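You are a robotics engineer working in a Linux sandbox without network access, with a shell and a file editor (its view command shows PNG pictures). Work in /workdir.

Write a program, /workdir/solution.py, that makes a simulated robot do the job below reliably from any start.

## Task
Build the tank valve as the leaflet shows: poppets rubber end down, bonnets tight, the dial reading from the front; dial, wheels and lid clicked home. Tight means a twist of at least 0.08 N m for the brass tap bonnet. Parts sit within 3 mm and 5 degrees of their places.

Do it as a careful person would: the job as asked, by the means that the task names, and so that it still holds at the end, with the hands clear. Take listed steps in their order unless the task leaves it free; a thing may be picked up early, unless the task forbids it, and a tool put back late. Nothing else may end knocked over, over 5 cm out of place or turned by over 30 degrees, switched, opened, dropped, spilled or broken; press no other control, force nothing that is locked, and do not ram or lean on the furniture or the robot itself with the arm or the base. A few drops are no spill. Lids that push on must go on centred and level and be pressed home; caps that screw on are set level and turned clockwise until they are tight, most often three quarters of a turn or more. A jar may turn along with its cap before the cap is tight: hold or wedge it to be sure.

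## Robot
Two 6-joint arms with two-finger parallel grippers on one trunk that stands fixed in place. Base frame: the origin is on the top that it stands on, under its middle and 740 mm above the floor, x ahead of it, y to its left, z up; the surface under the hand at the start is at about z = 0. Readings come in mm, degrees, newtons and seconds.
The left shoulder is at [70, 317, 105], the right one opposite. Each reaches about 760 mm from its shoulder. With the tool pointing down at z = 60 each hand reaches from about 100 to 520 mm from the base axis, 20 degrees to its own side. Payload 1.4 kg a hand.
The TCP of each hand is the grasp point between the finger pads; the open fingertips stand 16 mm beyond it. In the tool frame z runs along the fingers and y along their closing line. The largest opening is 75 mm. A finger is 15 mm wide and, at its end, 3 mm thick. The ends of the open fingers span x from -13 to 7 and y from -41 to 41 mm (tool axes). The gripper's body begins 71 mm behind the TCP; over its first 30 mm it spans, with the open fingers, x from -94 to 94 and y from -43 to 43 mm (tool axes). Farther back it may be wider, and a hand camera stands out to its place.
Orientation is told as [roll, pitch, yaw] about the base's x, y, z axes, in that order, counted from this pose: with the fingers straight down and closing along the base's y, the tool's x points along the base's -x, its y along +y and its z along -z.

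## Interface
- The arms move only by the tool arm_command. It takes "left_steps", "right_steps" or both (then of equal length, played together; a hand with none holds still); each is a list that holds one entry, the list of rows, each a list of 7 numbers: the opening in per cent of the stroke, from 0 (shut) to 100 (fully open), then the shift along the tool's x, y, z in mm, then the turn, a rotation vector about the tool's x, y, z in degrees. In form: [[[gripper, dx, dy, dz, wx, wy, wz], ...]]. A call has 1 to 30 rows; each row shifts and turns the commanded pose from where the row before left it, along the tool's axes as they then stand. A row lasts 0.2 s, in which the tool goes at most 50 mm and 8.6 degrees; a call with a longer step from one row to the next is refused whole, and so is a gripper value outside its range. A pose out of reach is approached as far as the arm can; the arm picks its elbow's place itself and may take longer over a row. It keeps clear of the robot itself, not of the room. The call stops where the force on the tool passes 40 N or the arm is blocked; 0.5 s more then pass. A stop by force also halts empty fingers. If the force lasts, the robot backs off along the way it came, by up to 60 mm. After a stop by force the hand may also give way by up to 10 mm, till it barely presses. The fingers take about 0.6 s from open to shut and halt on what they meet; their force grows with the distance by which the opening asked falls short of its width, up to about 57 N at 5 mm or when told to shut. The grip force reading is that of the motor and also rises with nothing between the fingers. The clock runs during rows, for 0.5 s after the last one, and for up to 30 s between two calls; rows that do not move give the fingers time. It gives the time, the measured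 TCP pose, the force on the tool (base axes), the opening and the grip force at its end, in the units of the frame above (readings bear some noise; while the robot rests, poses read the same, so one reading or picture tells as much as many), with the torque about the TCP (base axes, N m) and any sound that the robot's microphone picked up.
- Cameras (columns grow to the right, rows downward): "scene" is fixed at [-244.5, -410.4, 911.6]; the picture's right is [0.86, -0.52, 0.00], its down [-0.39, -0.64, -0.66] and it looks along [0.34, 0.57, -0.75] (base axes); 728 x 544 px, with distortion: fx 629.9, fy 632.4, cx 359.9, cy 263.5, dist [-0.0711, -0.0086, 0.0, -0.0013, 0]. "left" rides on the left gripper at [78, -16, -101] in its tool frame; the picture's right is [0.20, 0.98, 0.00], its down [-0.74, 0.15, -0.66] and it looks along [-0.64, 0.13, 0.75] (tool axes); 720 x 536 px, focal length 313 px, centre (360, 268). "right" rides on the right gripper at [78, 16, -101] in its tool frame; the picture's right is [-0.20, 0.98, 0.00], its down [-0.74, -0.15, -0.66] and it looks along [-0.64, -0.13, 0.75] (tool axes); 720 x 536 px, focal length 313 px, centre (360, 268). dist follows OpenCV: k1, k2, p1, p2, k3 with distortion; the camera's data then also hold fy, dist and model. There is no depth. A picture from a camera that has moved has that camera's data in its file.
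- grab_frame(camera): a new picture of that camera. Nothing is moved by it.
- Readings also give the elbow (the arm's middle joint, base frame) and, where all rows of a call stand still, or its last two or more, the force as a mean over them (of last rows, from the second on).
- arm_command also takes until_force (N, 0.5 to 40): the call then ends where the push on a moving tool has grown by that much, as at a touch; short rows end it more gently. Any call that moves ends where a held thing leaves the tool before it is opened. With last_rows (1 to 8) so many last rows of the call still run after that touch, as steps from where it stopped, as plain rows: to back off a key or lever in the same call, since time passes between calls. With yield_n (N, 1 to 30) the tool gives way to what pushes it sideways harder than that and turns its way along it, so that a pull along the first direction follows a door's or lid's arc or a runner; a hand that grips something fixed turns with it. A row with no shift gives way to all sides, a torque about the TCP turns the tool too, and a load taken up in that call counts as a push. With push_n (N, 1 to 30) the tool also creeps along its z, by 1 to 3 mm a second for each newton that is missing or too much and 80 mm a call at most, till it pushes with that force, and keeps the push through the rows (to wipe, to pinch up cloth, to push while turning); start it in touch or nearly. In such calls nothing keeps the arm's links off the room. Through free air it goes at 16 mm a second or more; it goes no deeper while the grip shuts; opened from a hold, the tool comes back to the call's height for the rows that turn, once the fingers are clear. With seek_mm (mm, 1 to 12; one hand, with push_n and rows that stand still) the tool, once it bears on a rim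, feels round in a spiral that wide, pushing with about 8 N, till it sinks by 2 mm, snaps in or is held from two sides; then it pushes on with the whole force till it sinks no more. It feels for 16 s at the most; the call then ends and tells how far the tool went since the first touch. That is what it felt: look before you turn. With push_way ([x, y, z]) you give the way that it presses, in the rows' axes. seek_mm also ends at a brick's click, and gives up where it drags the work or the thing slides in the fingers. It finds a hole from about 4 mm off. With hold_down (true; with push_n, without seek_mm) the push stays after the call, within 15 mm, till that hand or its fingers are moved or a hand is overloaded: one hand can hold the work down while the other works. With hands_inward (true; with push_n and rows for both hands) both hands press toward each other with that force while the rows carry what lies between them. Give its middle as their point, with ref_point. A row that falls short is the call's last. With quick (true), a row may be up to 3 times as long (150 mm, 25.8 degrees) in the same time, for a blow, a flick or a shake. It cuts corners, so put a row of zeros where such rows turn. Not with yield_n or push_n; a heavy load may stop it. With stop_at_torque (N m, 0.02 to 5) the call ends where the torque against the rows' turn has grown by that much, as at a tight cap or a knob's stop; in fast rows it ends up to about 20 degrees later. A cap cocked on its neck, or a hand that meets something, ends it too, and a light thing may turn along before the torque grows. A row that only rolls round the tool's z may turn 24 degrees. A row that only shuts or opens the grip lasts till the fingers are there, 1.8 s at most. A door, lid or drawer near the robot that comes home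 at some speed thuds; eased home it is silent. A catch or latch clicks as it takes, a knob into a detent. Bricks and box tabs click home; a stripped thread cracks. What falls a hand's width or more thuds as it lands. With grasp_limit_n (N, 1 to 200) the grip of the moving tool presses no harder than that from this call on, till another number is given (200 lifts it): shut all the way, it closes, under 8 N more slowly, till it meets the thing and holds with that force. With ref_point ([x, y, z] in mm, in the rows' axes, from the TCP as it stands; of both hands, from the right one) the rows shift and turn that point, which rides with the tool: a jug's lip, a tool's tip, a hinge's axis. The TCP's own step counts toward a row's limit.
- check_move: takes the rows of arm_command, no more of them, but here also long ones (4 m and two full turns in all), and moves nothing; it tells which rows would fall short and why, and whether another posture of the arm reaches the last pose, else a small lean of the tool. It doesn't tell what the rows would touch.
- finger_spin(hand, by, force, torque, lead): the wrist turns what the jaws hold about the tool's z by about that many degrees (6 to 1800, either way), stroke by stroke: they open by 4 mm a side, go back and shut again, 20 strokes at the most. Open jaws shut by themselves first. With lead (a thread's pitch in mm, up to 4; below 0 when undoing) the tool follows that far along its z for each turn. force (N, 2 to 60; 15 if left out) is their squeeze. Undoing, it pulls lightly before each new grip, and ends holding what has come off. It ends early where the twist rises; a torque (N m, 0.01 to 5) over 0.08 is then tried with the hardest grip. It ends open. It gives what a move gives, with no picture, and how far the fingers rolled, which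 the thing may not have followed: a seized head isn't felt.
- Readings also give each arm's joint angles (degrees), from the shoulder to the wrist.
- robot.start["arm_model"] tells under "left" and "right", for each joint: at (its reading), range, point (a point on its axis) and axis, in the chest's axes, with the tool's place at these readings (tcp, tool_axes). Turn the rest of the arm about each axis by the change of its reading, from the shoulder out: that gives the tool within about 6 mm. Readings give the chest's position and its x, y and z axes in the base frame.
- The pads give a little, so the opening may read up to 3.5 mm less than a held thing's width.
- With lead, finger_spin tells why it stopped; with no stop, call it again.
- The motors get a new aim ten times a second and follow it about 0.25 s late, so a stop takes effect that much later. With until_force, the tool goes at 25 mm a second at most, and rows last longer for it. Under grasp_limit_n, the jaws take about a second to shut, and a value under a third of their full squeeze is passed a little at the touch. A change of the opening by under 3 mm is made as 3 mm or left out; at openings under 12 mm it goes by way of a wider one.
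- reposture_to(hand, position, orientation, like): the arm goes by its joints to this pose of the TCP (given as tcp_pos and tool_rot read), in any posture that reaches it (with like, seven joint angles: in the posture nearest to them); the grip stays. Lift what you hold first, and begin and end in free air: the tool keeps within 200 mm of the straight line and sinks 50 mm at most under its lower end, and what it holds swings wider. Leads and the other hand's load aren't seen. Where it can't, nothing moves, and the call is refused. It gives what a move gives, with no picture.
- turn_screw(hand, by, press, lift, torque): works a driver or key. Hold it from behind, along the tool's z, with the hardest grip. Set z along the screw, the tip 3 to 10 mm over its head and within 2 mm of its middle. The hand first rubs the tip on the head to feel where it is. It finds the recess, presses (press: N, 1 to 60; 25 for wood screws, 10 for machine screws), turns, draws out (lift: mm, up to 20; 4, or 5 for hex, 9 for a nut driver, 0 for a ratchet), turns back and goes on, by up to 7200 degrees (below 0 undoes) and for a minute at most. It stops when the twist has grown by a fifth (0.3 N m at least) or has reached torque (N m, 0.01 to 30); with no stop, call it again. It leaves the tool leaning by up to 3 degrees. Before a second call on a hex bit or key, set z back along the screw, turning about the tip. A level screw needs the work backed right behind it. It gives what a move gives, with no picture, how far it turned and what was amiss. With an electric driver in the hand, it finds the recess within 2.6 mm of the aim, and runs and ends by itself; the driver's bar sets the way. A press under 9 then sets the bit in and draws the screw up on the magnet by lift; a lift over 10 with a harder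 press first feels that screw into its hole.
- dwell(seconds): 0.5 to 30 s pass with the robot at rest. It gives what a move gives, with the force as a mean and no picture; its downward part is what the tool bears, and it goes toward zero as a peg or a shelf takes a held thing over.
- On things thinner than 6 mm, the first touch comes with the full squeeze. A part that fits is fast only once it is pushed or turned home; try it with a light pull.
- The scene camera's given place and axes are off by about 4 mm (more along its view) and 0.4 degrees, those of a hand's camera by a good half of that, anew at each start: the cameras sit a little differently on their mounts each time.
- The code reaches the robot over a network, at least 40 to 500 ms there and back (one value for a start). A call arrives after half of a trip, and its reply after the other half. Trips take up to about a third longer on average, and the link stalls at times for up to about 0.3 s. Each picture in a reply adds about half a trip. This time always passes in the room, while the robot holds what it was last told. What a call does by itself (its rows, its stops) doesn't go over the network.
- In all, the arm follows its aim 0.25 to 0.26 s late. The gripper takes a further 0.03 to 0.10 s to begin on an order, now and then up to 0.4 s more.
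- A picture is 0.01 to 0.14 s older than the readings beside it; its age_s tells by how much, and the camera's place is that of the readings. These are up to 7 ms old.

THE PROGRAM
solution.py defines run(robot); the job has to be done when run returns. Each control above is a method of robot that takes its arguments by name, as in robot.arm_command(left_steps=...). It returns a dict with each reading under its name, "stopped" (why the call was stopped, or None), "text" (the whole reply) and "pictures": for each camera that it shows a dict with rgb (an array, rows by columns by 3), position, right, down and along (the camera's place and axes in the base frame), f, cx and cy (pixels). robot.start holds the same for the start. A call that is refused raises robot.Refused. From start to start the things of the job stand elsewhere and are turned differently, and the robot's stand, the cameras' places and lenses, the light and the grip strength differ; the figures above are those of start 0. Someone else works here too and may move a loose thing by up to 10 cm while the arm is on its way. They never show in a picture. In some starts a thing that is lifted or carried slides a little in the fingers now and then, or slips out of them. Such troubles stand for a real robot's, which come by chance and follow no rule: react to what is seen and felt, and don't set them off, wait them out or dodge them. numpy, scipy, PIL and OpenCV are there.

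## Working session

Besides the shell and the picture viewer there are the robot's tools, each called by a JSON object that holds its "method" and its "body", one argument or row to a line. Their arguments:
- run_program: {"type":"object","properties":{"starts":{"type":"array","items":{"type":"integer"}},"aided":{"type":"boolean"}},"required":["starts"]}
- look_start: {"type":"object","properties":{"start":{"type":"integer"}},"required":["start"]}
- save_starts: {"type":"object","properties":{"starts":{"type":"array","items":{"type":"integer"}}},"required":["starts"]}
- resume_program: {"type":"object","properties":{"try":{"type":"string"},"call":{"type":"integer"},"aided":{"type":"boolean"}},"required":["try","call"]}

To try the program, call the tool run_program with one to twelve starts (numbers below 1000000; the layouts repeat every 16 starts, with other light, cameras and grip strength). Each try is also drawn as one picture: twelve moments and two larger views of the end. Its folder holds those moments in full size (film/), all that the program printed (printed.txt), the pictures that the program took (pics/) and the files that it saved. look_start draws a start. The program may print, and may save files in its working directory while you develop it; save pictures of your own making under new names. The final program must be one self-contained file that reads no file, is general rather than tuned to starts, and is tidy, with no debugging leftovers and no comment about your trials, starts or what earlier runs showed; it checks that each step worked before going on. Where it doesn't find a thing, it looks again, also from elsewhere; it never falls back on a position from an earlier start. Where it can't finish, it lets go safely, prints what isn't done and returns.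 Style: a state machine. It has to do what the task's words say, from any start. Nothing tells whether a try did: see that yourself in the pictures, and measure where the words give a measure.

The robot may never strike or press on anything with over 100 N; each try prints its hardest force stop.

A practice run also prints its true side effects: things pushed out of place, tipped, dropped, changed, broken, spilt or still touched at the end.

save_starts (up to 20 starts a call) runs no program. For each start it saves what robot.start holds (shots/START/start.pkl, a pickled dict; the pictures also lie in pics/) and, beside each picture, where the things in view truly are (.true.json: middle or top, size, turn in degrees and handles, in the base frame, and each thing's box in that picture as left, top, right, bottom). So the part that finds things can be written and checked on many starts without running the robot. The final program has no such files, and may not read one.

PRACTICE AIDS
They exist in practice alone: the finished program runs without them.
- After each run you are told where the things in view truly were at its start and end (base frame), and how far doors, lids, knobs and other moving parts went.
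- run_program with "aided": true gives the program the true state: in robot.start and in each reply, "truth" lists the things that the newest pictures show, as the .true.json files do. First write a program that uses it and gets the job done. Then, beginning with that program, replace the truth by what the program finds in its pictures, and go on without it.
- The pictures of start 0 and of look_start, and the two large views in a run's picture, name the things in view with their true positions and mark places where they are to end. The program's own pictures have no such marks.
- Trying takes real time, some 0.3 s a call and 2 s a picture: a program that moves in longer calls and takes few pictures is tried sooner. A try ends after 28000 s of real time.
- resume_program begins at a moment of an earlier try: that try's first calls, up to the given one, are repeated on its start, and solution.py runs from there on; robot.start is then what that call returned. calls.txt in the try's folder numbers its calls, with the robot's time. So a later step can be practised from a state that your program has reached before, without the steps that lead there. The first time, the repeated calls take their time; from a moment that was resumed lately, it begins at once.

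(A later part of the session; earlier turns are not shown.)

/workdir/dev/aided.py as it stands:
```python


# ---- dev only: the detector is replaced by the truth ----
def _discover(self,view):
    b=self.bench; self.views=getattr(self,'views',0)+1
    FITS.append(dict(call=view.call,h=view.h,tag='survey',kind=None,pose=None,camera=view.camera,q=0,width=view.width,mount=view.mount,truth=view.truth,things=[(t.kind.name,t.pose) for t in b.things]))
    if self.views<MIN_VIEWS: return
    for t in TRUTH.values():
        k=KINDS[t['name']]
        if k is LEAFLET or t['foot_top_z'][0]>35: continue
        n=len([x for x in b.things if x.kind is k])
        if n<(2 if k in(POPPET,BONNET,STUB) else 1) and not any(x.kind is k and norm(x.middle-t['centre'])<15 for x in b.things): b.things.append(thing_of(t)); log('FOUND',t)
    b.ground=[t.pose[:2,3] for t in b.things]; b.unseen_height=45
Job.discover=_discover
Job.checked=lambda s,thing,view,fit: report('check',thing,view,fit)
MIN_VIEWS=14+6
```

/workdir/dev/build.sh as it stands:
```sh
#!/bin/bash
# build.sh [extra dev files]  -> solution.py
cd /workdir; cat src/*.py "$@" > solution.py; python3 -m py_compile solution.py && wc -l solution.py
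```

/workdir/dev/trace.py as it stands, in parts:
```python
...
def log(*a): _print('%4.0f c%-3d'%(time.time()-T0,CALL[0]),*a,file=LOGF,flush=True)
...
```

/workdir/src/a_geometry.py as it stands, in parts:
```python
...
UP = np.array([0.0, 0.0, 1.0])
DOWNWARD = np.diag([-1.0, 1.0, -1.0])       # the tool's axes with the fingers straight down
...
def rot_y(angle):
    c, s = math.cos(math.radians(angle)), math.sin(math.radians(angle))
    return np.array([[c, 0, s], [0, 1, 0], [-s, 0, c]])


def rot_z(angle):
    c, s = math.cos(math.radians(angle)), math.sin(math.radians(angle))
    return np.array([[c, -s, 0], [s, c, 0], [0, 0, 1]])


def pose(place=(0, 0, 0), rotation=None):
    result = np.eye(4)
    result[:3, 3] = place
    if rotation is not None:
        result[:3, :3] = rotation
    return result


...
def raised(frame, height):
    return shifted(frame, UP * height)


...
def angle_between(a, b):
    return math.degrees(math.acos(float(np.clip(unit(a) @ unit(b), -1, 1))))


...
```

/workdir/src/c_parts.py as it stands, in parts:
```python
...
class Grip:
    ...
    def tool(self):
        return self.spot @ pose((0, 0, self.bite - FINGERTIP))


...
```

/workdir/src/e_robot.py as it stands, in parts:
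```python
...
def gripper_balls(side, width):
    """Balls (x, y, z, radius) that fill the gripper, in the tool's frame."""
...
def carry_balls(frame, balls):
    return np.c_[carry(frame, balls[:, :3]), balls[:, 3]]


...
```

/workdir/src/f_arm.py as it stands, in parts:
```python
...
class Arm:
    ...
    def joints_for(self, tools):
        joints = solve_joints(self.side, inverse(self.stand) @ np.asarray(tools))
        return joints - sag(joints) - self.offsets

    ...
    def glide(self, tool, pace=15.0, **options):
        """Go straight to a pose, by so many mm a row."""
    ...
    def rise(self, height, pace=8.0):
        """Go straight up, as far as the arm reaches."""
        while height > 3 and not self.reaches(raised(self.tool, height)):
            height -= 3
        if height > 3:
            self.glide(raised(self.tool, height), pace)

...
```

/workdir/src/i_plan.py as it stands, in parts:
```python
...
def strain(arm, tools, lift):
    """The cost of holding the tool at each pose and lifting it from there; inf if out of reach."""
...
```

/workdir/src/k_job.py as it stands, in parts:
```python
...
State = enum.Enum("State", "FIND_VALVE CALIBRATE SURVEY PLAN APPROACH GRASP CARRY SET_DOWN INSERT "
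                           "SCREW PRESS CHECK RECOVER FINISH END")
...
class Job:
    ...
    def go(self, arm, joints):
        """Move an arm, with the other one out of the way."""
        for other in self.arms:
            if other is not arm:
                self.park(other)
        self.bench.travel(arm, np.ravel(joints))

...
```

```bash
cd /workdir; cat > dev/brief.sh <<'E'
#!/bin/bash
# brief.sh run_dir [from_call] [to_call]
awk -v a=${2:-0} -v b=${3:-9999} '{c=substr($2,2)+0; if (c>=a && c<=b) print}' $1/log.txt | grep -v "lag mm\|base off\|in hand\|FOUND\| base valve\| base housing" | sed 's/stopped in row \([0-9]*\) ([a-z]* hand): the force on the tool changed by as much as was asked/STOP\1/; s/{.until_force.: \([0-9.]*\)}/u\1/; s/  */ /g' | cut -c1-${W:-170}
E
chmod +x dev/brief.sh; dev/brief.sh runs/013_start1 45 | grep -v "arm [lr]\|load " | head -230
```

```text
 71 c51 PLAN
 73 c51 MOVE left poppet right cost 3.5 from [187. -86. 24.1] tilt 0/0 w 12 bite 4 final
 73 c51 APPROACH
 77 c54 refind poppet q0.85 81 at [187.7 -84.3 24.2] tilt 0.0 yaw -94.0 TRUE [187.0, -86.0, 24.0] 0 -94.0
 77 c54 GRASP
 82 c59 CARRY
 85 c60 INSERT
 88 c63 NOTE seen [-1.6 -1.4 80.6]
 89 c65 NOTE settled [ 0.2 -0.4 78.7]
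 90 c66 NOTE lowered [-0.5 -0. 75.1]
 91 c67 NOTE lowered [-0.4 0. 62.4]
 92 c69 CHECK
 93 c70 NOTE check left poppet 0.85 [-0.1 0.1 0.5 0.2 -0.1 -0. ]
 93 c70 check poppet q0.85 83 at [ 328.9 -272.4 77.4] tilt 0.2 yaw 45.2 TRUE [329.0, -273.0, 76.0] 0 44.0
 93 c70 PLAN
 94 c70 MOVE right poppet right cost 3.5 from [ 333. -135. 14.1] tilt 0/0 w 12 bite 4 final
 94 c70 APPROACH
 96 c72 refind poppet q0.77 131 at [ 333.8 -134.1 14.3] tilt 0.1 yaw -8.0 TRUE [333.0, -135.0, 14.0] 0 -8.0
 96 c72 GRASP
 99 c77 CARRY
 105 c79 INSERT
 108 c82 NOTE seen [ 1. -0.4 79.9]
 108 c84 NOTE settled [-0.1 0.4 78.4]
 109 c85 NOTE lowered [-0.1 -0.3 75. ]
 111 c86 NOTE lowered [ 0.5 -0. 62.4]
 112 c88 CHECK
 113 c89 NOTE check right poppet 0.86 [ 0.1 -0.1 1.1 0.3 0.1 0.2]
 113 c89 check poppet q0.86 83 at [ 329.6 -325.7 77.9] tilt 0.1 yaw 119.8 TRUE [329.0, -327.0, 76.0] 0 123.0
 113 c89 PLAN
 113 c89 MOVE left bonnet right cost 1.0 from [275. -43. 16.2] tilt 0/0 w 22 bite 4.0 final
 113 c89 APPROACH
 116 c91 refind bonnet q0.81 232 at [276.5 -43.4 16.6] tilt 0.1 yaw -129.6 TRUE [275.0, -43.0, 16.0] 0 -129.0
 116 c91 GRASP
 120 c96 CARRY
 124 c97 INSERT
 127 c100 NOTE seen [-0.1 0.7 93.6]
 129 c102 NOTE settled [-0.1 -0.5 91.9]
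 129 c103 NOTE lowered [ 0.2 -0.5 87.3]
 131 c104 NOTE lowered [-0.3 0. 75.8]
 133 c107 CHECK
 134 c108 NOTE check left bonnet 0.8 [ 0.5 0.3 5.7 -0.2 -0.3 59.9]
 134 c108 check bonnet q0.80 249 at [ 328.6 -271.2 94.6] tilt 0.5 yaw 165.1 TRUE [329.0, -273.0, 93.0] 0 105.0
 134 c108 SCREW
 165 c112 fin r 0 {'hand': 'right', 'by': 1800, 'force': 20, 'torque': 0.2, 'lead': 1.2} t290 tcp [330.1, -274.2, 105.3] F [0.0, 0.7, 0.2] w 34.4 fingers rolled: 1010.0 s
 166 c113 CHECK
 167 c114 NOTE check left bonnet 0.78 [ 0. -0.5 2.3 -0.4 -0.2 12. ]
 167 c114 check bonnet q0.78 253 at [ 329.7 -272. 91.4] tilt 0.6 yaw 176.9 TRUE [329.0, -273.0, 90.0] 0 176.0
 167 c114 SCREW
 191 c118 fin r 0 {'hand': 'right', 'by': 1800, 'force': 20, 'torque': 0.2, 'lead': 1.2} t336 tcp [329.3, -273.3, 98.8] F [0.5, 0.1, 0.3] w 34.0 fingers rolled: 426.0 str
 192 c119 CHECK
 193 c120 NOTE check left bonnet 0.78 [ 0.4 0.1 -0.4 -0.6 -1.3 48.1]
 193 c120 check bonnet q0.78 248 at [ 328.6 -273.3 88.4] tilt 1.4 yaw -135.1 TRUE [329.0, -273.0, 88.0] 0 105.0
 193 c120 PLAN
 193 c120 MOVE right bonnet right cost 23.0 from [187.8 34.1 11. ] tilt 30/60 w 25 bite 4 final
 193 c120 APPROACH
 196 c122 refind bonnet q0.80 250 at [189.2 34.3 11.9] tilt 90.0 yaw 18.6 TRUE [188.0, 34.0, 11.0] 90 152.0
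 196 c122 GRASP
 200 c127 CARRY
 205 c128 INSERT
 208 c131 NOTE seen [ 0. -0.3 93. ]
 208 c131 NOTE settled [ 0. -0.3 93. ]
 209 c132 NOTE lowered [ 0.2 1. 87.2]
 210 c133 NOTE lowered [ 0.3 0.7 77.9]
 211 c135 CHECK
 212 c136 NOTE check right bonnet 0.84 [-0.4 -0.2 6.4 -0.2 -0.6 1. ]
 212 c136 check bonnet q0.84 252 at [ 328. -326. 95.5] tilt 0.7 yaw 46.0 TRUE [329.0, -327.0, 93.0] 0 -134.0
 212 c136 SCREW
 249 c140 fin r 0 {'hand': 'right', 'by': 1800, 'force': 20, 'torque': 0.2, 'lead': 1.2} t437 tcp [329.5, -328.1, 103.7] F [0.6, -0.8, -0.7] w 34.4 fingers rolled: 1020.0
 250 c141 CHECK
 251 c142 NOTE check right bonnet 0.77 [ 0.5 0.3 2.2 0.7 -0.2 1.7]
 251 c142 check bonnet q0.77 249 at [ 329.4 -325.6 91.1] tilt 0.9 yaw 47.7 TRUE [329.0, -327.0, 90.0] 0 -73.0
 251 c142 SCREW
 276 c146 fin r 0 {'hand': 'right', 'by': 1800, 'force': 20, 'torque': 0.2, 'lead': 1.2} t483 tcp [329.9, -328.1, 99.2] F [-0.3, 0.7, 0.7] w 34.7 fingers rolled: 401.0 st
 276 c147 CHECK
 277 c148 NOTE check right bonnet 0.77 [-0.2 0.5 -1.2 1.7 1.7 -1. ]
 277 c148 check bonnet q0.77 246 at [ 328.4 -326.8 87.7] tilt 2.5 yaw 46.7 TRUE [329.0, -327.0, 88.0] 0 -134.0
 277 c148 PLAN
 278 c148 MOVE rotor right cost 2.9 from [323. -50. 10.5] tilt 0/0 w 20 bite 4 final
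 278 c148 APPROACH
 280 c150 refind rotor q0.80 127 at [324.4 -50.4 10.3] tilt 0.1 yaw 23.0 TRUE [323.0, -50.0, 10.0] 0 23.0
 280 c150 GRASP
 284 c155 CARRY
 286 c156 INSERT
 289 c159 NOTE seen [-0.4 0.8 74.9]
 289 c160 NOTE settled [-0.2 0.3 74.7]
 290 c161 NOTE lowered [ 0.5 0.4 70.5]
 291 c162 NOTE lowered [ 0.7 -0.1 62.8]
 292 c164 CHECK
 293 c165 NOTE check rotor 0.88 [-0.2 0. 0.2 -0. -0.4 0. ]
 293 c165 check rotor q0.88 85 at [ 292.7 -299.5 72.4] tilt 0.4 yaw -14.7 TRUE [293.0, -300.0, 72.0] 0 -16.0
 293 c165 PLAN
 294 c165 MOVE dial right cost 2.4 from [358. 63. 7.5] tilt 8/8 w 36 bite 4 final
 294 c165 APPROACH
 296 c167 refind dial q0.93 159 at [361.7 63.9 9.4] tilt 0.2 yaw 10.5 TRUE [358.0, 63.0, 8.0] 0 -79.0
 296 c167 GRASP
 300 c172 CARRY
 303 c173 INSERT
 305 c176 NOTE seen [ 0.1 0.4 84. ]
 305 c176 NOTE settled [ 0.1 0.4 84. ]
 306 c177 NOTE lowered [-0.1 -0.1 79.5]
 307 c178 NOTE lowered [-0.2 0.2 75.2]
 310 c181 NOTE pressed [-0.3 0.7 66.8] True
 311 c183 CHECK
 312 c184 NOTE check dial 0.96 [-0.2 0.1 -0. 0.1 0.7 0.6]
 312 c184 check dial q0.96 177 at [ 292.7 -299.1 82.1] tilt 0.7 yaw 0.8 TRUE [293.0, -300.0, 82.0] 0 -89.0
 312 c184 PLAN
 313 c184 MOVE red wheel right cost 1.2 from [ 406. -183. 8.] tilt 8/8 w 33 bite 4 final
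 313 c184 APPROACH
 314 c186 refind red wheel q0.86 120 at [ 406.5 -182.4 8.3] tilt 0.0 yaw 80.2 TRUE [406.0, -183.0, 8.0] 0 66.0
 314 c186 GRASP
 318 c191 CARRY
 320 c192 INSERT
 322 c195 NOTE seen [ -1.3 0.8 107.7]
 323 c197 NOTE settled [ -0. 0.1 105.8]
 324 c198 NOTE lowered [ 0.3 -0.5 101.7]
 325 c199 NOTE lowered [-0.2 0. 93.5]
 328 c201 NOTE pressed [ 0.3 -0.1 85.8] True
 329 c203 CHECK
 330 c204 NOTE check red wheel 0.86 [-0. 0.2 -0.6 -0.4 -0.4 0.3]
 330 c204 check red wheel q0.86 133 at [ 329.2 -271.5 102.1] tilt 0.6 yaw 45.7 TRUE [329.0, -273.0, 101.0] 0 31.0
 330 c204 PLAN
 331 c204 MOVE green wheel right cost 6.0 from [382. 188. 8.] tilt 30/30 w 33 bite 4 final
 331 c204 APPROACH
 334 c206 refind green wheel q0.73 128 at [385.9 189.7 6.9] tilt 0.1 yaw -75.4 TRUE [382.0, 188.0, 8.0] 0 -90.0
 334 c206 GRASP
 337 c212 CARRY
 344 c214 INSERT
 346 c217 NOTE seen [ -0.4 0.2 107.3]
 348 c219 NOTE settled [ 0.1 0.3 106.1]
 348 c220 NOTE lowered [ 0. 0.2 101.9]
 349 c221 NOTE lowered [-0.6 1.7 97.3]
 350 c222 NOTE stuck [-0.2 0.4 97.1]
 354 c226 NOTE pressed [ 0.3 3.1 81.7] True
 354 c228 CHECK
 355 c229 NOTE check green wheel 0.77 [-0.3 0.4 -6.2 -0.2 -0.5 30.2]
 355 c229 check green wheel q0.77 150 at [ 328.4 -326. 97.1] tilt 1.1 yaw 15.3 TRUE [329.0, -327.0, 101.0] 0 -29.0
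 355 c229 PLAN
 355 c229 MOVE housing right cost 5.2 from [ 135. -530. 37.6] tilt 15/15 w 3 bite 8 final
 355 c229 APPROACH
 359 c231 refind housing q0.82 1120 at [ 132.9 -529.1 38.1] tilt 0.2 yaw 135.0 TRUE [135.0, -530.0, 38.0] 0 45.0
 359 c231 GRASP
 362 c236 CARRY
 364 c237 INSERT
 368 c242 NOTE seen [-0.7 0.6 51.3]
 369 c243 NOTE settled [ 0.3 -0.2 49.6]
 369 c244 NOTE lowered [ 0.3 -0.8 45.1]
 370 c245 NOTE lowered [ 0. 0.1 40.1]
 372 c247 CHECK
 373 c248 NOTE check housing 0.89 [-0.5 -0.3 -0.3 0.2 -0. 0.3]
 373 c248 check housing q0.89 675 at [ 316.4 -298.7 78. ] tilt 0.2 yaw -179.7 TRUE [315.0, -300.0, 78.0] 0 90.0
 373 c248 PLAN
 373 c248 MOVE left hose stub right cost 4.7 from [ 374.5 -459.1 18.9] tilt 8/7 w 31.5 bite 5 final
 373 c248 APPROACH
 375 c250 refind hose stub q0.91 415 at [ 373.6 -459.2 18.5] tilt 0.1 yaw 171.2 TRUE [374.0, -459.0, 19.0] 0 172.0
 375 c250 GRASP
 380 c256 CARRY
 384 c257 INSERT
 386 c260 NOTE seen [ -0. -0.4 119.7]
 387 c262 NOTE settled [ 0.3 0.1 117.9]
 388 c263 NOTE lowered [ -0.4 0.6 113.1]
 390 c264 NOTE lowered [ 0.4 -1.1 78.7]
 391 c266 CHECK
 392 c267 NOTE check left hose stub 0.92 [-0. -0.1 -0.6 0.9 0.7 0.4]
 392 c267 check hose stub q0.92 327 at [ 315.1 -377. 96.4] tilt 1.0 yaw -90.1 TRUE [315.0, -377.0, 97.0] 1 -90.0
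 392 c267 PLAN
 392 c267 MOVE right hose stub right cost 4.5 from [ 198.8 -747.5 18.9] tilt 15/15 w 31.5 bite 5 final
 392 c267 APPROACH
 394 c269 refind hose stub q0.87 419 at [ 194.1 -746.6 20.7] tilt 0.1 yaw 72.0 TRUE [199.0, -747.0, 19.0] 0 72.0
 394 c269 GRASP
 398 c274 CARRY
 401 c275 INSERT
 403 c278 NOTE seen [ 0.2 0.6 118.7]
 403 c279 NOTE settled [ -0.2 -0. 117.3]
 404 c280 NOTE lowered [ 2.1 -2.4 115.4]
 405 c281 NOTE lowered [ 1.9 -2.7 115.7]
 406 c282 NOTE stuck [ 0.6 -3.1 117.4]
 408 c284 NOTE seen [ 0.6 -1.2 116.7]
 409 c286 NOTE settled [ -0.3 0.3 117.5]
 410 c287 NOTE lowered [ 0.4 1.8 113.5]
 413 c288 NOTE lowered [ 0. 1.7 78.9]
 415 c290 CHECK
 415 c291 NOTE check right hose stub 0.86 [ 0.2 1.5 1.3 -0. 0.8 0.6]
 415 c291 check hose stub q0.86 277 at [ 315.5 -221.5 98.9] tilt 0.8 yaw 90.4 TRUE [316.0, -222.0, 97.0] 0 91.0
 415 c291 PLAN
 415 c291 MOVE lid right cost 8.1 from [520. 37. 13.4] tilt 30/30 w 37 bite 5 final
 415 c291 APPROACH
 418 c293 refind lid q0.87 686 at [523.1 37. 14.5] tilt 0.0 yaw -76.3 TRUE [520.0, 37.0, 14.0] 0 -76.0
 418 c293 GRASP
 421 c298 CARRY
 423 c299 INSERT
 426 c302 NOTE seen [ -0.2 -1.1 118.9]
 427 c303 NOTE settled [ -0.3 0.1 118. ]
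 428 c304 NOTE lowered [ -0.6 0. 113.2]
 429 c305 NOTE lowered [ -0.4 -0.2 110.3]
 431 c307 NOTE pressed [ -0.8 0.6 108.6] True
 432 c309 CHECK
 433 c310 NOTE check lid 0.84 [-0.3 -0.4 -1.3 -0.2 -0.3 0.3]
 433 c310 check lid q0.84 764 at [ 316.3 -299.4 122.8] tilt 0.2 yaw -90.1 TRUE [315.0, -300.0, 123.0] 0 -90.0
 433 c310 PLAN
 433 c310 FINISH
```

View /workdir/runs/013_start1/film.png

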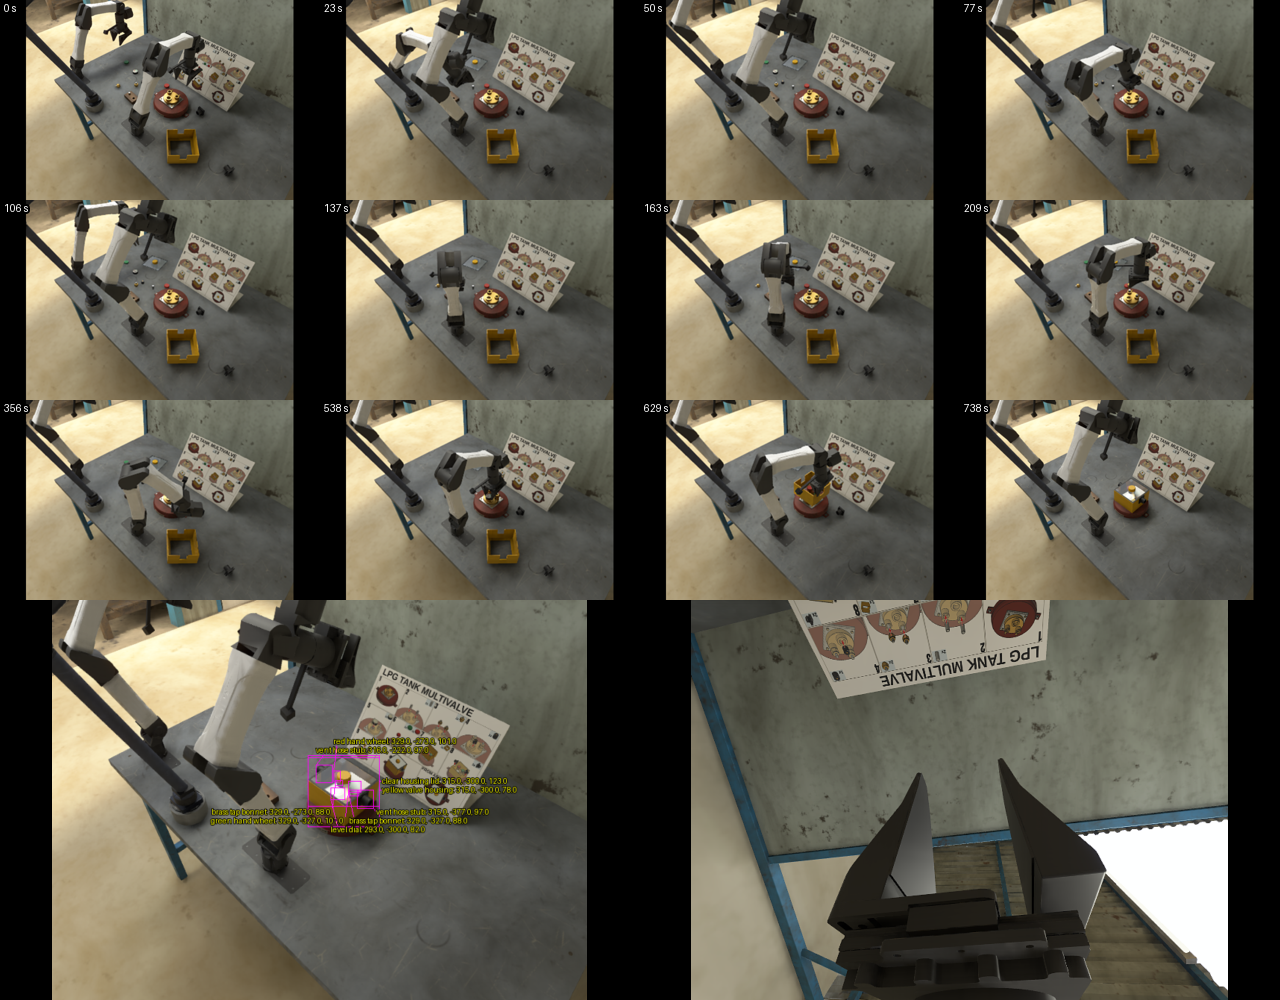

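```bash
cd /workdir; dev/brief.sh runs/013_start8 90 125 | head -80; echo; grep -n "slipped" runs/013_start[24]/log.txt | cut -c1-150
```

```text
 104 c90 arm r 3 u7 t176 tcp [333.2, -35.5, 109.1] F [0.4, 0.2, 0.3] w 10.8
 104 c90 NOTE lowered [ 0.8 0.2 74.3]
 105 c91 arm r 8 u7 t179 tcp [333.8, -36.5, 97.0] F [-0.2, 0.1, 0.4] w 10.8 STOP8
 105 c91 NOTE lowered [-0.6 0.1 62.2]
 106 c92 arm r 3 t180 tcp [334.1, -37.2, 97.1] F [-1.0, -0.2, 1.0] w 20.7
 107 c93 arm r 5 t182 tcp [335.1, -36.9, 134.1] F [-0.3, 0.5, -1.2] w 20.7
 107 c93 CHECK
 107 c94 NOTE check right poppet 0.87 [-0.1 -0.3 -0.1 -0.4 -0.5 -0.1]
 107 c94 check poppet q0.87 81 at [330.3 -28.5 76.3] tilt 0.7 yaw 119.8 TRUE [329.0, -27.0, 76.0] 0 120.0
 107 c94 PLAN
 108 c94 MOVE left bonnet left cost 1.7 from [180. 203. 16.2] tilt 8/8 w 22 bite 4.0 final
 108 c94 APPROACH
 110 c95 arm r 23 t188 tcp [284.5, -300.2, 432.6] F [-0.2, 0.5, 0.2] w 20.7
 111 c96 arm l 13 t191 tcp [176.0, 200.0, 72.7] F [-0.5, 0.4, -0.9] w 43.9
 112 c97 refind bonnet q0.80 243 at [179.1 200.9 16.4] tilt 0.2 yaw -96.8 TRUE [180.0, 203.0, 16.0] 0 -97.0
 112 c97 GRASP
 113 c98 arm l 2 t193 tcp [173.9, 198.6, 53.2] F [0.6, 0.0, 0.0] w 43.9
 113 c99 arm l 6 u12 t195 tcp [174.8, 199.2, 28.4] F [-0.4, 0.3, -0.4] w 43.9
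 114 c100 arm l 3 {'grasp_limit_n': 30.0} t197 tcp [175.6, 199.7, 27.4] F [-0.3, 0.1, -0.3] w 21.5
 115 c101 arm l 5 t198 tcp [175.5, 200.0, 71.9] F [0.3, -0.4, -0.7] w 21.5
 116 c102 load bonnet q0.78 195 at [179.9 201.8 59.8] tilt 1.1 yaw -96.7 TRUE [180.0, 203.0, 60.0] 0 -96.0
 116 c102 CARRY
 118 c103 arm l 10 t202 tcp [326.8, 29.4, 139.4] F [-0.8, 0.7, -1.5] w 21.5
 118 c103 INSERT
 119 c104 load bonnet q0.75 198 at [329.9 26.9 127.9] tilt 0.4 yaw -134.7 TRUE [330.0, 28.0, 128.0] 1 -134.0
 120 c105 arm l 4 u10 t203 tcp [325.5, 27.3, 120.3] F [-0.3, 0.7, -0.4] w 21.5
 120 c106 load bonnet q0.74 195 at [328.5 25.1 108.9] tilt 0.2 yaw -135.6 TRUE [328.0, 27.0, 109.0] 1 -135.0
 120 c106 NOTE seen [ 1. -0.1 92.2]
 121 c107 arm l 1 t205 tcp [326.2, 26.9, 120.4] F [-0.8, 1.2, -1.2] w 21.5
 122 c108 arm l 1 t205 tcp [325.5, 28.0, 119.5] F [1.4, -0.7, 0.3] w 21.5
 122 c109 arm l 1 t206 tcp [326.2, 27.8, 120.9] F [-0.1, 0.8, -1.2] w 21.5
 122 c109 NOTE settled [ 0.1 0.1 92.8]
 123 c110 arm l 3 u7 t208 tcp [326.1, 28.7, 115.7] F [0.4, -0.8, 0.0] w 21.5
 123 c110 NOTE lowered [-0.6 -0.9 87.6]
 124 c111 arm l 7 u7 t210 tcp [327.3, 28.6, 104.4] F [-0.5, 1.8, -2.0] w 21.5 STOP7
 124 c111 NOTE lowered [-1.5 -0. 76.3]
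 125 c112 arm l 3 t211 tcp [327.7, 27.8, 104.9] F [-0.4, 1.0, 0.0] w 31.5
 125 c113 arm l 5 t213 tcp [327.5, 28.2, 136.9] F [-1.6, 1.6, -1.3] w 31.5
 125 c113 CHECK
 126 c114 NOTE check left bonnet 0.77 [-0. -0.4 5.9 0.4 1. 0.4]
 126 c114 check bonnet q0.77 264 at [329.5 27.3 94. ] tilt 1.0 yaw -134.7 TRUE [329.0, 27.0, 93.0] 0 -135.0
 126 c114 SCREW
 127 c115 arm l 11 t216 tcp [327.0, 28.2, 133.4] F [-0.2, 0.6, -0.2] w 34.6
 129 c117 arm l 6 u12 t218 tcp [326.8, 26.8, 105.4] F [1.2, -1.0, 1.0] w 34.6
 129 c118 arm l 1 t219 tcp [328.0, 26.4, 108.1] F [-0.7, 0.8, -1.0] w 34.6
 154 c119 fin l 0 {'hand': 'left', 'by': 1800, 'force': 20, 'torque': 0.2, 'lead': 1.2} t278 tcp [327.8, 26.8, 95.4] F [1.1, -1.4, -0.3] w 34.8 fingers rolled: 701.0 stro
 155 c120 arm l 4 t279 tcp [328.1, 26.6, 120.9] F [-2.0, 1.3, -0.8] w 34.8
 155 c120 CHECK
 156 c121 NOTE check left bonnet 0.75 [ 0.1 0.1 1.9 0.1 -1.5 20.4]
 156 c121 check bonnet q0.75 270 at [329.7 26.6 90.1] tilt 1.5 yaw -114.3 TRUE [329.0, 27.0, 91.0] 0 -113.0
 156 c121 PLAN
 156 c121 MOVE right bonnet left cost 29.0 from [172.2 405.9 11. ] tilt 45/45 w 25 bite 1 final
 156 c121 APPROACH
 158 c122 arm l 22 t285 tcp [180.3, 402.1, 67.7] F [-0.5, 0.2, 0.4] w 46.7
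 159 c123 refind bonnet q0.75 222 at [169.5 404.3 11.6] tilt 90.0 yaw 84.8 TRUE [172.0, 406.0, 11.0] 90 -15.0
 159 c123 GRASP
 159 c124 arm l 2 t286 tcp [176.1, 401.7, 48.4] F [-0.4, 0.5, 1.0] w 46.7
 160 c125 arm l 6 u12 t288 tcp [175.2, 401.7, 30.2] F [0.5, 0.9, 0.0] w 46.7 STOP6
 160 c125 PRINT Setback: the fingers met something beside the bonnet
 160 c125 RECOVER

runs/013_start2/log.txt:366: 286 c160 PRINT Setback: the rotor has slipped out of the fingers
runs/013_start4/log.txt:450: 314 c194 PRINT Setback: the dial has slipped out of the fingers
runs/013_start4/log.txt:812: 423 c326 PRINT Setback: the hose stub has slipped out of the fingers
```

```bash
cd /workdir; for s in 2 4; do grep -v "lag mm" runs/013_start$s/log.txt | grep -B9 -A1 "slipped" | sed 's/  */ /g' | cut -c1-220; echo ----; done; grep -n "FOUND" runs/013_start[24]/log.txt | tail -n +12 | grep -v "c5[0-9] " | cut -c1-300;  grep "MOVE" runs/013_start4/log.txt | cut -c1-200
```

```text
 281 c154 GRASP
 281 c155 arm l 2 t482 tcp [359.8, 300.5, 57.6] F [0.2, -0.6, 1.1] w 41.4
 282 c156 arm l 5 {'until_force': 12} t484 tcp [359.6, 300.4, 33.2] F [-0.8, -0.7, 0.3] w 41.4
 283 c157 arm l 3 {'grasp_limit_n': 20} t487 tcp [359.8, 300.6, 32.8] F [-0.4, 0.3, 0.3] w 18.8
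 284 c158 arm l 5 t488 tcp [359.6, 300.3, 78.3] F [2.1, 0.3, -0.8] w 18.8
 285 c159 load rotor q0.86 94 at [362. 298.8 54.3] tilt 0.4 yaw 76.9 TRUE [361.0, 300.0, 55.0] 0 77.0
 285 c159 in hand [-0.2 -0.3 -0. 0.1 -0.5 -0.1]
 285 c159 CARRY
 286 c160 arm l 17 t490 tcp [366.6, 285.1, 171.4] F [0.6, -0.3, 0.5] w 0.0 stopped in row 4 (left hand): the held thing left the tool; the commanded pose is now the measured one
 286 c160 PRINT Setback: the rotor has slipped out of the fingers
 286 c160 RECOVER
----
 308 c187 APPROACH
 309 c188 arm r 18 t536 tcp [283.8, -298.0, 434.4] F [-0.4, -0.4, 0.5] w 28.9
 311 c189 arm l 15 t540 tcp [405.9, 298.3, 65.3] F [-1.3, -0.4, -1.4] w 58.5
 311 c190 refind dial q0.98 165 at [409.6 298.2 8.3] tilt 0.4 yaw -29.5 TRUE [410.0, 297.0, 8.0] 0 -120.0
 311 c190 GRASP
 312 c191 arm l 2 t541 tcp [407.1, 301.5, 45.3] F [0.3, 0.0, -0.4] w 58.5
 312 c192 arm l 5 {'until_force': 12} t542 tcp [408.2, 301.6, 21.9] F [-0.3, -0.8, 0.3] w 58.5
 313 c193 arm l 3 {'grasp_limit_n': 30.0} t545 tcp [408.4, 301.7, 20.9] F [0.2, 0.1, 1.2] w 34.8
 314 c194 arm l 5 t546 tcp [407.9, 300.7, 64.9] F [1.2, 0.3, -0.3] w 20.0 stopped in row 5 (left hand): the held thing left the tool; the commanded pose is now the measured one
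 314 c194 PRINT Setback: the dial has slipped out of the fingers
 314 c194 RECOVER
--
 419 c320 arm r 2 t718 tcp [142.0, -154.3, 68.3] F [0.8, -0.3, 0.8] w 53.0
 419 c321 arm r 6 {'until_force': 12} t720 tcp [143.4, -157.8, 42.7] F [0.7, 0.2, 0.3] w 53.0
 419 c322 arm r 1 t721 tcp [142.7, -156.6, 42.6] F [-0.9, -0.4, 0.0] w 53.0
 420 c323 arm r 3 {'grasp_limit_n': 30.0} t723 tcp [143.0, -156.0, 42.6] F [1.5, 0.0, 1.2] w 31.2
 421 c324 arm r 5 t724 tcp [143.9, -157.8, 88.6] F [0.1, -0.5, -0.2] w 31.2
 422 c325 load hose stub q0.82 373 at [ 141.8 -159.5 65. ] tilt 0.3 yaw 23.1 TRUE [142.0, -160.0, 65.0] 0 23.0
 422 c325 in hand [-0.6 0.8 0.1 0.2 -0.1 0.3]
 422 c325 CARRY
 423 c326 arm r 20 t728 tcp [224.9, -149.9, 177.1] F [0.6, 0.1, -0.4] w 6.8 heard: thud stopped in row 9 (right hand): the held thing left the tool; the commanded pose is now the measured one
 423 c326 PRINT Setback: the hose stub has slipped out of the fingers
 423 c326 RECOVER
----
runs/013_start2/log.txt:371: 288 c162 FOUND {'name': 'gauge magnet rotor', 'centre': [334.0, 254.0, 10.0], 'size': [20.0, 20.0, 20.0], 'yaw': -139.0, 'tilt': 180, 'foot_top_z': [0.0, 20.0]}
runs/013_start4/log.txt:455: 315 c196 FOUND {'name': 'level dial', 'centre': [408.0, 298.0, 8.0], 'size': [36.0, 36.0, 15.0], 'yaw': -130.0, 'tilt': 0, 'foot_top_z': [0.0, 15.0]}
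  72 c53  MOVE left poppet left cost 6.0 from [366.  108.   24.1] tilt 15/15 w 12 bite 0 final
  90 c75  MOVE right poppet left cost 7.2 from [352.  145.   24.1] tilt 23/23 w 12 bite 0 final
 107 c98  MOVE left bonnet right cost 1.4 from [162.   96.   16.2] tilt 8/8 w 22 bite 4.0 final
 191 c131 MOVE right bonnet left cost 23.4 from [310.8 212.   11. ] tilt 38/52 w 25 bite 4 final
 292 c169 MOVE rotor right cost 5.1 from [416.   47.   10.5] tilt 15/15 w 20 bite 1 final
 308 c187 MOVE dial left cost 3.7 from [410.  297.    7.5] tilt 15/15 w 36 bite 4 final
 316 c196 MOVE dial left cost 3.7 from [408.  298.    7.5] tilt 15/15 w 36 bite 4 final
 336 c222 MOVE red wheel right cost 1.4 from [219.  57.   8.] tilt 8/8 w 33 bite 4 final
 354 c243 MOVE green wheel right cost 3.0 from [169. 227.   8.] tilt 23/23 w 33 bite 4 final
 382 c278 MOVE housing right cost 2.0 from [ 429.  -302.    37.6] tilt 15/15 w 3 bite 8 final
 398 c298 MOVE left hose stub right cost 5.2 from [ 275.6 -590.3   18.9] tilt 15/15 w 31.5 bite 5 final
 416 c317 MOVE right hose stub right cost 4.4 from [ 142.5 -159.2   18.9] tilt 15/15 w 31.5 bite 5 final
```

```bash
cd /workdir; dev/brief.sh runs/013_start8 121 140 | head -60; grep -h -B3 " fin " runs/013_*/log.txt | grep -v "lag mm\|base" | sed 's/  */ /g; s/{.*}//' | cut -c1-170; sed -i 's/fs=\[x for x in F if x\[.call.\]==c\]/fs=[x for x in F if x["call"]==c and x["kind"]]/' dev/show.py; R=90 SZ=700 OMP_NUM_THREADS=1 python3 dev/show.py runs/013_start8 123 121
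```

```text
 156 c121 NOTE check left bonnet 0.75 [ 0.1 0.1 1.9 0.1 -1.5 20.4]
 156 c121 check bonnet q0.75 270 at [329.7 26.6 90.1] tilt 1.5 yaw -114.3 TRUE [329.0, 27.0, 91.0] 0 -113.0
 156 c121 PLAN
 156 c121 MOVE right bonnet left cost 29.0 from [172.2 405.9 11. ] tilt 45/45 w 25 bite 1 final
 156 c121 APPROACH
 158 c122 arm l 22 t285 tcp [180.3, 402.1, 67.7] F [-0.5, 0.2, 0.4] w 46.7
 159 c123 refind bonnet q0.75 222 at [169.5 404.3 11.6] tilt 90.0 yaw 84.8 TRUE [172.0, 406.0, 11.0] 90 -15.0
 159 c123 GRASP
 159 c124 arm l 2 t286 tcp [176.1, 401.7, 48.4] F [-0.4, 0.5, 1.0] w 46.7
 160 c125 arm l 6 u12 t288 tcp [175.2, 401.7, 30.2] F [0.5, 0.9, 0.0] w 46.7 STOP6
 160 c125 PRINT Setback: the fingers met something beside the bonnet
 160 c125 RECOVER
 160 c126 arm l 3 t290 tcp [175.2, 401.7, 30.2] F [-0.1, 0.5, 0.4] w 55.9
 161 c127 arm l 4 t291 tcp [175.9, 402.2, 59.2] F [0.1, -0.2, -0.6] w 55.9
 161 c127 SURVEY
 161 c127 PLAN
 161 c127 MOVE right bonnet left cost 28.6 from [169.5 404.3 11.6] tilt 45/45 w 25 bite 1 final
 161 c127 APPROACH
 161 c128 arm l 4 t293 tcp [176.9, 401.7, 68.2] F [-0.1, -0.1, 0.1] w 46.7
 162 c129 refind bonnet q0.77 221 at [169.5 404. 12.2] tilt 90.1 yaw 106.8 TRUE [172.0, 406.0, 11.0] 90 -15.0
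 162 c129 GRASP
 163 c130 arm l 2 t294 tcp [176.8, 400.3, 50.5] F [0.5, 0.6, 0.7] w 46.7
 163 c131 arm l 6 u12 t296 tcp [174.7, 400.7, 30.7] F [0.9, 0.2, -0.3] w 46.7 STOP6
 163 c131 PRINT Setback: the fingers met something beside the bonnet
 163 c131 RECOVER
 164 c132 arm l 3 t298 tcp [174.7, 400.8, 29.9] F [0.8, -0.4, 0.2] w 55.9
 164 c133 arm l 4 t299 tcp [175.7, 401.0, 57.8] F [-0.7, -0.3, 0.0] w 55.9
 164 c133 SURVEY
 164 c133 PLAN
 164 c133 MOVE right bonnet left cost 28.1 from [169.5 404. 12.2] tilt 45/45 w 25 bite 4 final
 164 c133 APPROACH
 165 c134 arm l 4 t301 tcp [175.3, 401.2, 65.5] F [0.6, 0.5, -0.4] w 46.7
 166 c135 refind bonnet q0.76 227 at [169.8 403.8 12.6] tilt 90.1 yaw 111.5 TRUE [172.0, 406.0, 11.0] 90 -15.0
 166 c135 GRASP
 166 c136 arm l 2 t302 tcp [173.7, 400.7, 49.7] F [-0.5, -0.6, 1.0] w 46.7
 167 c137 arm l 6 u12 t304 tcp [173.9, 401.1, 30.3] F [1.4, -0.2, -0.9] w 46.7 STOP6
 167 c137 PRINT Setback: the fingers met something beside the bonnet
 167 c137 RECOVER
 168 c138 arm l 3 t306 tcp [174.1, 401.2, 29.9] F [0.7, 0.1, 0.2] w 55.9
 168 c139 arm l 4 t307 tcp [174.9, 402.0, 58.7] F [-0.1, -0.1, -0.6] w 55.9
 168 c139 SURVEY
 168 c139 PLAN
 168 c139 MOVE right bonnet left cost 27.4 from [169.8 403.8 12.6] tilt 45/45 w 25 bite 4 final
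 168 c139 APPROACH
 169 c140 arm l 4 t309 tcp [173.8, 401.5, 67.1] F [0.1, -0.3, 0.1] w 46.7
 137 c111 arm r 6  t226 tcp [328.7, -271.5, 102.7] F [-0.1, 0.1, 0.5] w 34.6
 165 c112 fin r 0  t290 tcp [330.1, -274.2, 105.3] F [0.0, 0.7, 0.2] w 34.4 fingers rolled: 1010.0 strokes: 7
--
 170 c117 arm r 6  t299 tcp [328.3, -271.5, 99.8] F [-0.8, 0.4, -0.2] w 34.4
 191 c118 fin r 0  t336 tcp [329.3, -273.3, 98.8] F [0.5, 0.1, 0.3] w 34.0 fingers rolled: 426.0 strokes: 5 stopped: the twist at the wrist rose to the torque asked for
--
 216 c139 arm r 6  t374 tcp [328.8, -327.2, 102.4] F [0.4, 0.9, 0.8] w 34.4
 249 c140 fin r 0  t437 tcp [329.5, -328.1, 103.7] F [0.6, -0.8, -0.7] w 34.4 fingers rolled: 1020.0 strokes: 7
--
 254 c145 arm r 6  t446 tcp [329.6, -326.1, 100.2] F [-0.1, -0.4, 0.4] w 34.4
 276 c146 fin r 0  t483 tcp [329.9, -328.1, 99.2] F [-0.3, 0.7, 0.7] w 34.7 fingers rolled: 401.0 strokes: 5 stopped: the twist at the wrist rose to the torque asked for
--
 127 c111 arm r 6  t200 tcp [331.0, -78.8, 102.5] F [0.7, 0.5, 1.1] w 34.4
 158 c112 fin r 0  t263 tcp [334.4, -80.0, 95.0] F [1.5, 1.8, -1.0] w 34.7 fingers rolled: 900.0 strokes: 6
--
 162 c118 arm r 1 t269 tcp [330.3, -78.2, 100.7] F [-1.4, -1.3, -1.5] w 34.7
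 193 c119 fin r 0  t331 tcp [336.4, -77.9, 94.2] F [0.0, 0.6, -0.2] w 34.2 fingers rolled: 503.0 strokes: 5 stopped: the twist at the wrist rose to the torque asked for
--
 214 c142 arm r 6  t360 tcp [332.5, -133.9, 104.7] F [-0.4, 0.4, 0.1] w 34.4
 248 c143 fin r 0  t425 tcp [332.9, -134.3, 94.6] F [0.0, -0.4, -0.2] w 34.7 fingers rolled: 970.0 strokes: 6
--
 253 c148 arm r 6  t434 tcp [332.6, -133.5, 101.8] F [0.7, -0.3, 0.2] w 34.7
 276 c149 fin r 0  t473 tcp [329.6, -133.9, 96.1] F [0.6, 0.0, -1.0] w 35.0 fingers rolled: 427.0 strokes: 5 stopped: the twist at the wrist rose to the torque asked for
--
 128 c121 arm r 6  t206 tcp [329.3, -71.5, 102.5] F [0.0, 0.3, 1.7] w 34.6
 160 c122 fin r 0  t274 tcp [329.4, -69.1, 102.8] F [0.6, 0.5, 0.6] w 34.6 fingers rolled: 1010.0 strokes: 7
--
 164 c128 arm r 1 t281 tcp [327.3, -71.5, 99.2] F [2.4, 1.1, 1.1] w 34.6
 189 c129 fin r 0  t328 tcp [331.2, -71.1, 101.3] F [-0.5, -0.1, -0.3] w 34.3 fingers rolled: 422.0 strokes: 5 stopped: the twist at the wrist rose to the torque asked fo
--
 219 c159 arm r 1 t377 tcp [327.8, -125.5, 104.4] F [0.6, 0.5, -0.1] w 34.3
 254 c160 fin r 0  t442 tcp [331.5, -123.4, 110.1] F [-0.2, -0.9, 0.4] w 34.8 fingers rolled: 1000.0 strokes: 7
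--
 259 c166 arm r 1 t451 tcp [329.4, -124.6, 100.4] F [-1.6, -0.2, -0.3] w 34.8
 290 c167 fin r 0  t504 tcp [329.3, -126.9, 102.8] F [0.2, -0.4, 0.0] w 34.6 fingers rolled: 484.0 strokes: 7 stopped: the twist at the wrist rose to the torque asked for
--
 129 c118 arm l 1 t219 tcp [328.0, 26.4, 108.1] F [-0.7, 0.8, -1.0] w 34.6
 154 c119 fin l 0  t278 tcp [327.8, 26.8, 95.4] F [1.1, -1.4, -0.3] w 34.8 fingers rolled: 701.0 strokes: 7 stopped: the twist at the wrist rose to the torque asked for
```

View /workdir/v/a.png

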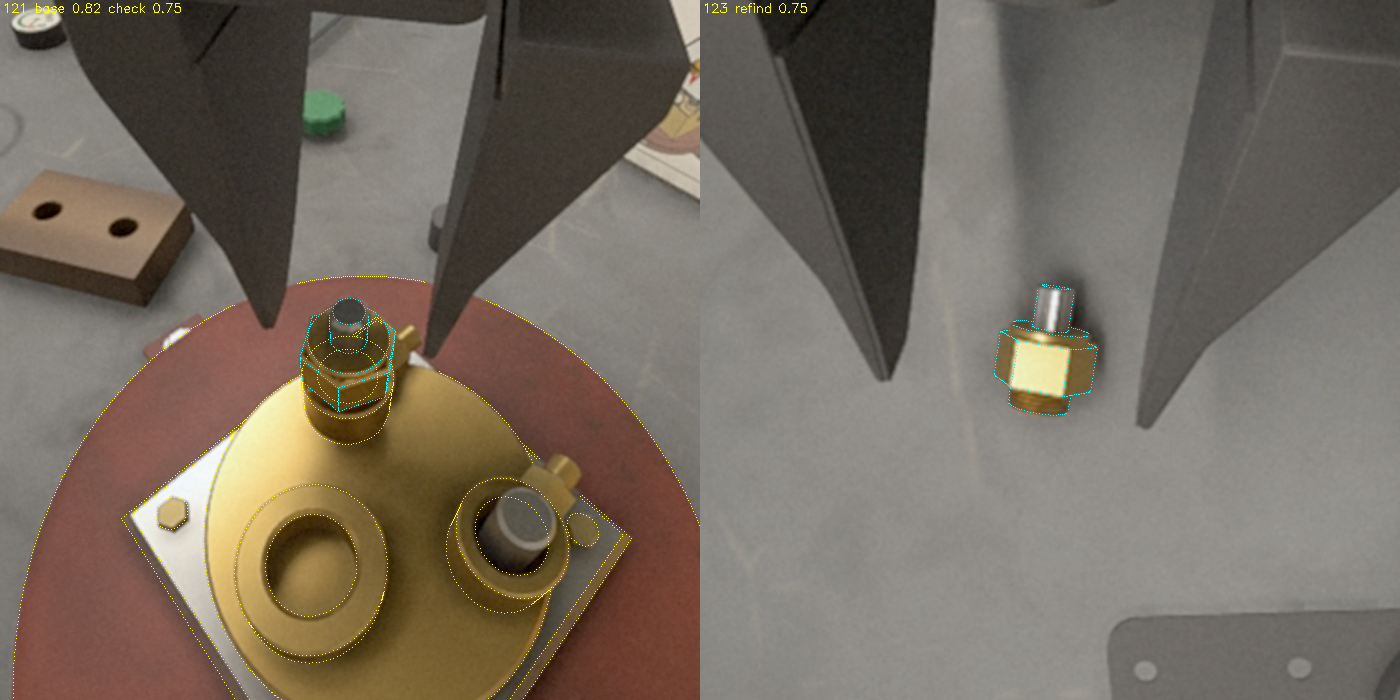

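```bash
cd /workdir
cat > dev/exp1.py <<'E'


def _plan(self):
    if self.bench.valve.pose[1,3]>200:
        arm=self.arms[1]
        for tilt,op in ((0,47),(15,47),(30,47),(37.5,47),(45,47),(52.5,47),(60,47),(45,15),(45,75),(-30,47),(-45,47),(-52.5,47),(-60,47)):
            tools=[pose((x,y,20),rot_z(yaw)@rot_y(-tilt)@DOWNWARD) for x in (250,300,350,400) for y in(-420,-470,-520) for yaw in range(0,360,15)]
            c=strain(arm,raised(np.array(tools),-5),60); t=tools[c.argmin()]
            if not np.isfinite(c.min()): log('EXP',tilt,'unreachable'); continue
            arm.opening=op; self.bench.unseen_height=20; self.go(arm,arm.joints_for(raised(t,50)))
            arm.glide(raised(t,-20),2.5,until_force=5)
            b=carry_balls(arm.tool,gripper_balls(1,round(arm.width)))
            log('EXP',tilt,op,'tcp z %.1f'%arm.tool[2,3],'true tilt %.1f'%angle_between(arm.tool[:3,2],-UP),'model low %.1f'%(b[:,2]-b[:,3]).min(),arm.force)
            arm.rise(50)
    return State.END
Job.plan=_plan
E
dev/build.sh dev/trace.py dev/aided.py dev/exp1.py
```

```text
1868 solution.py
```

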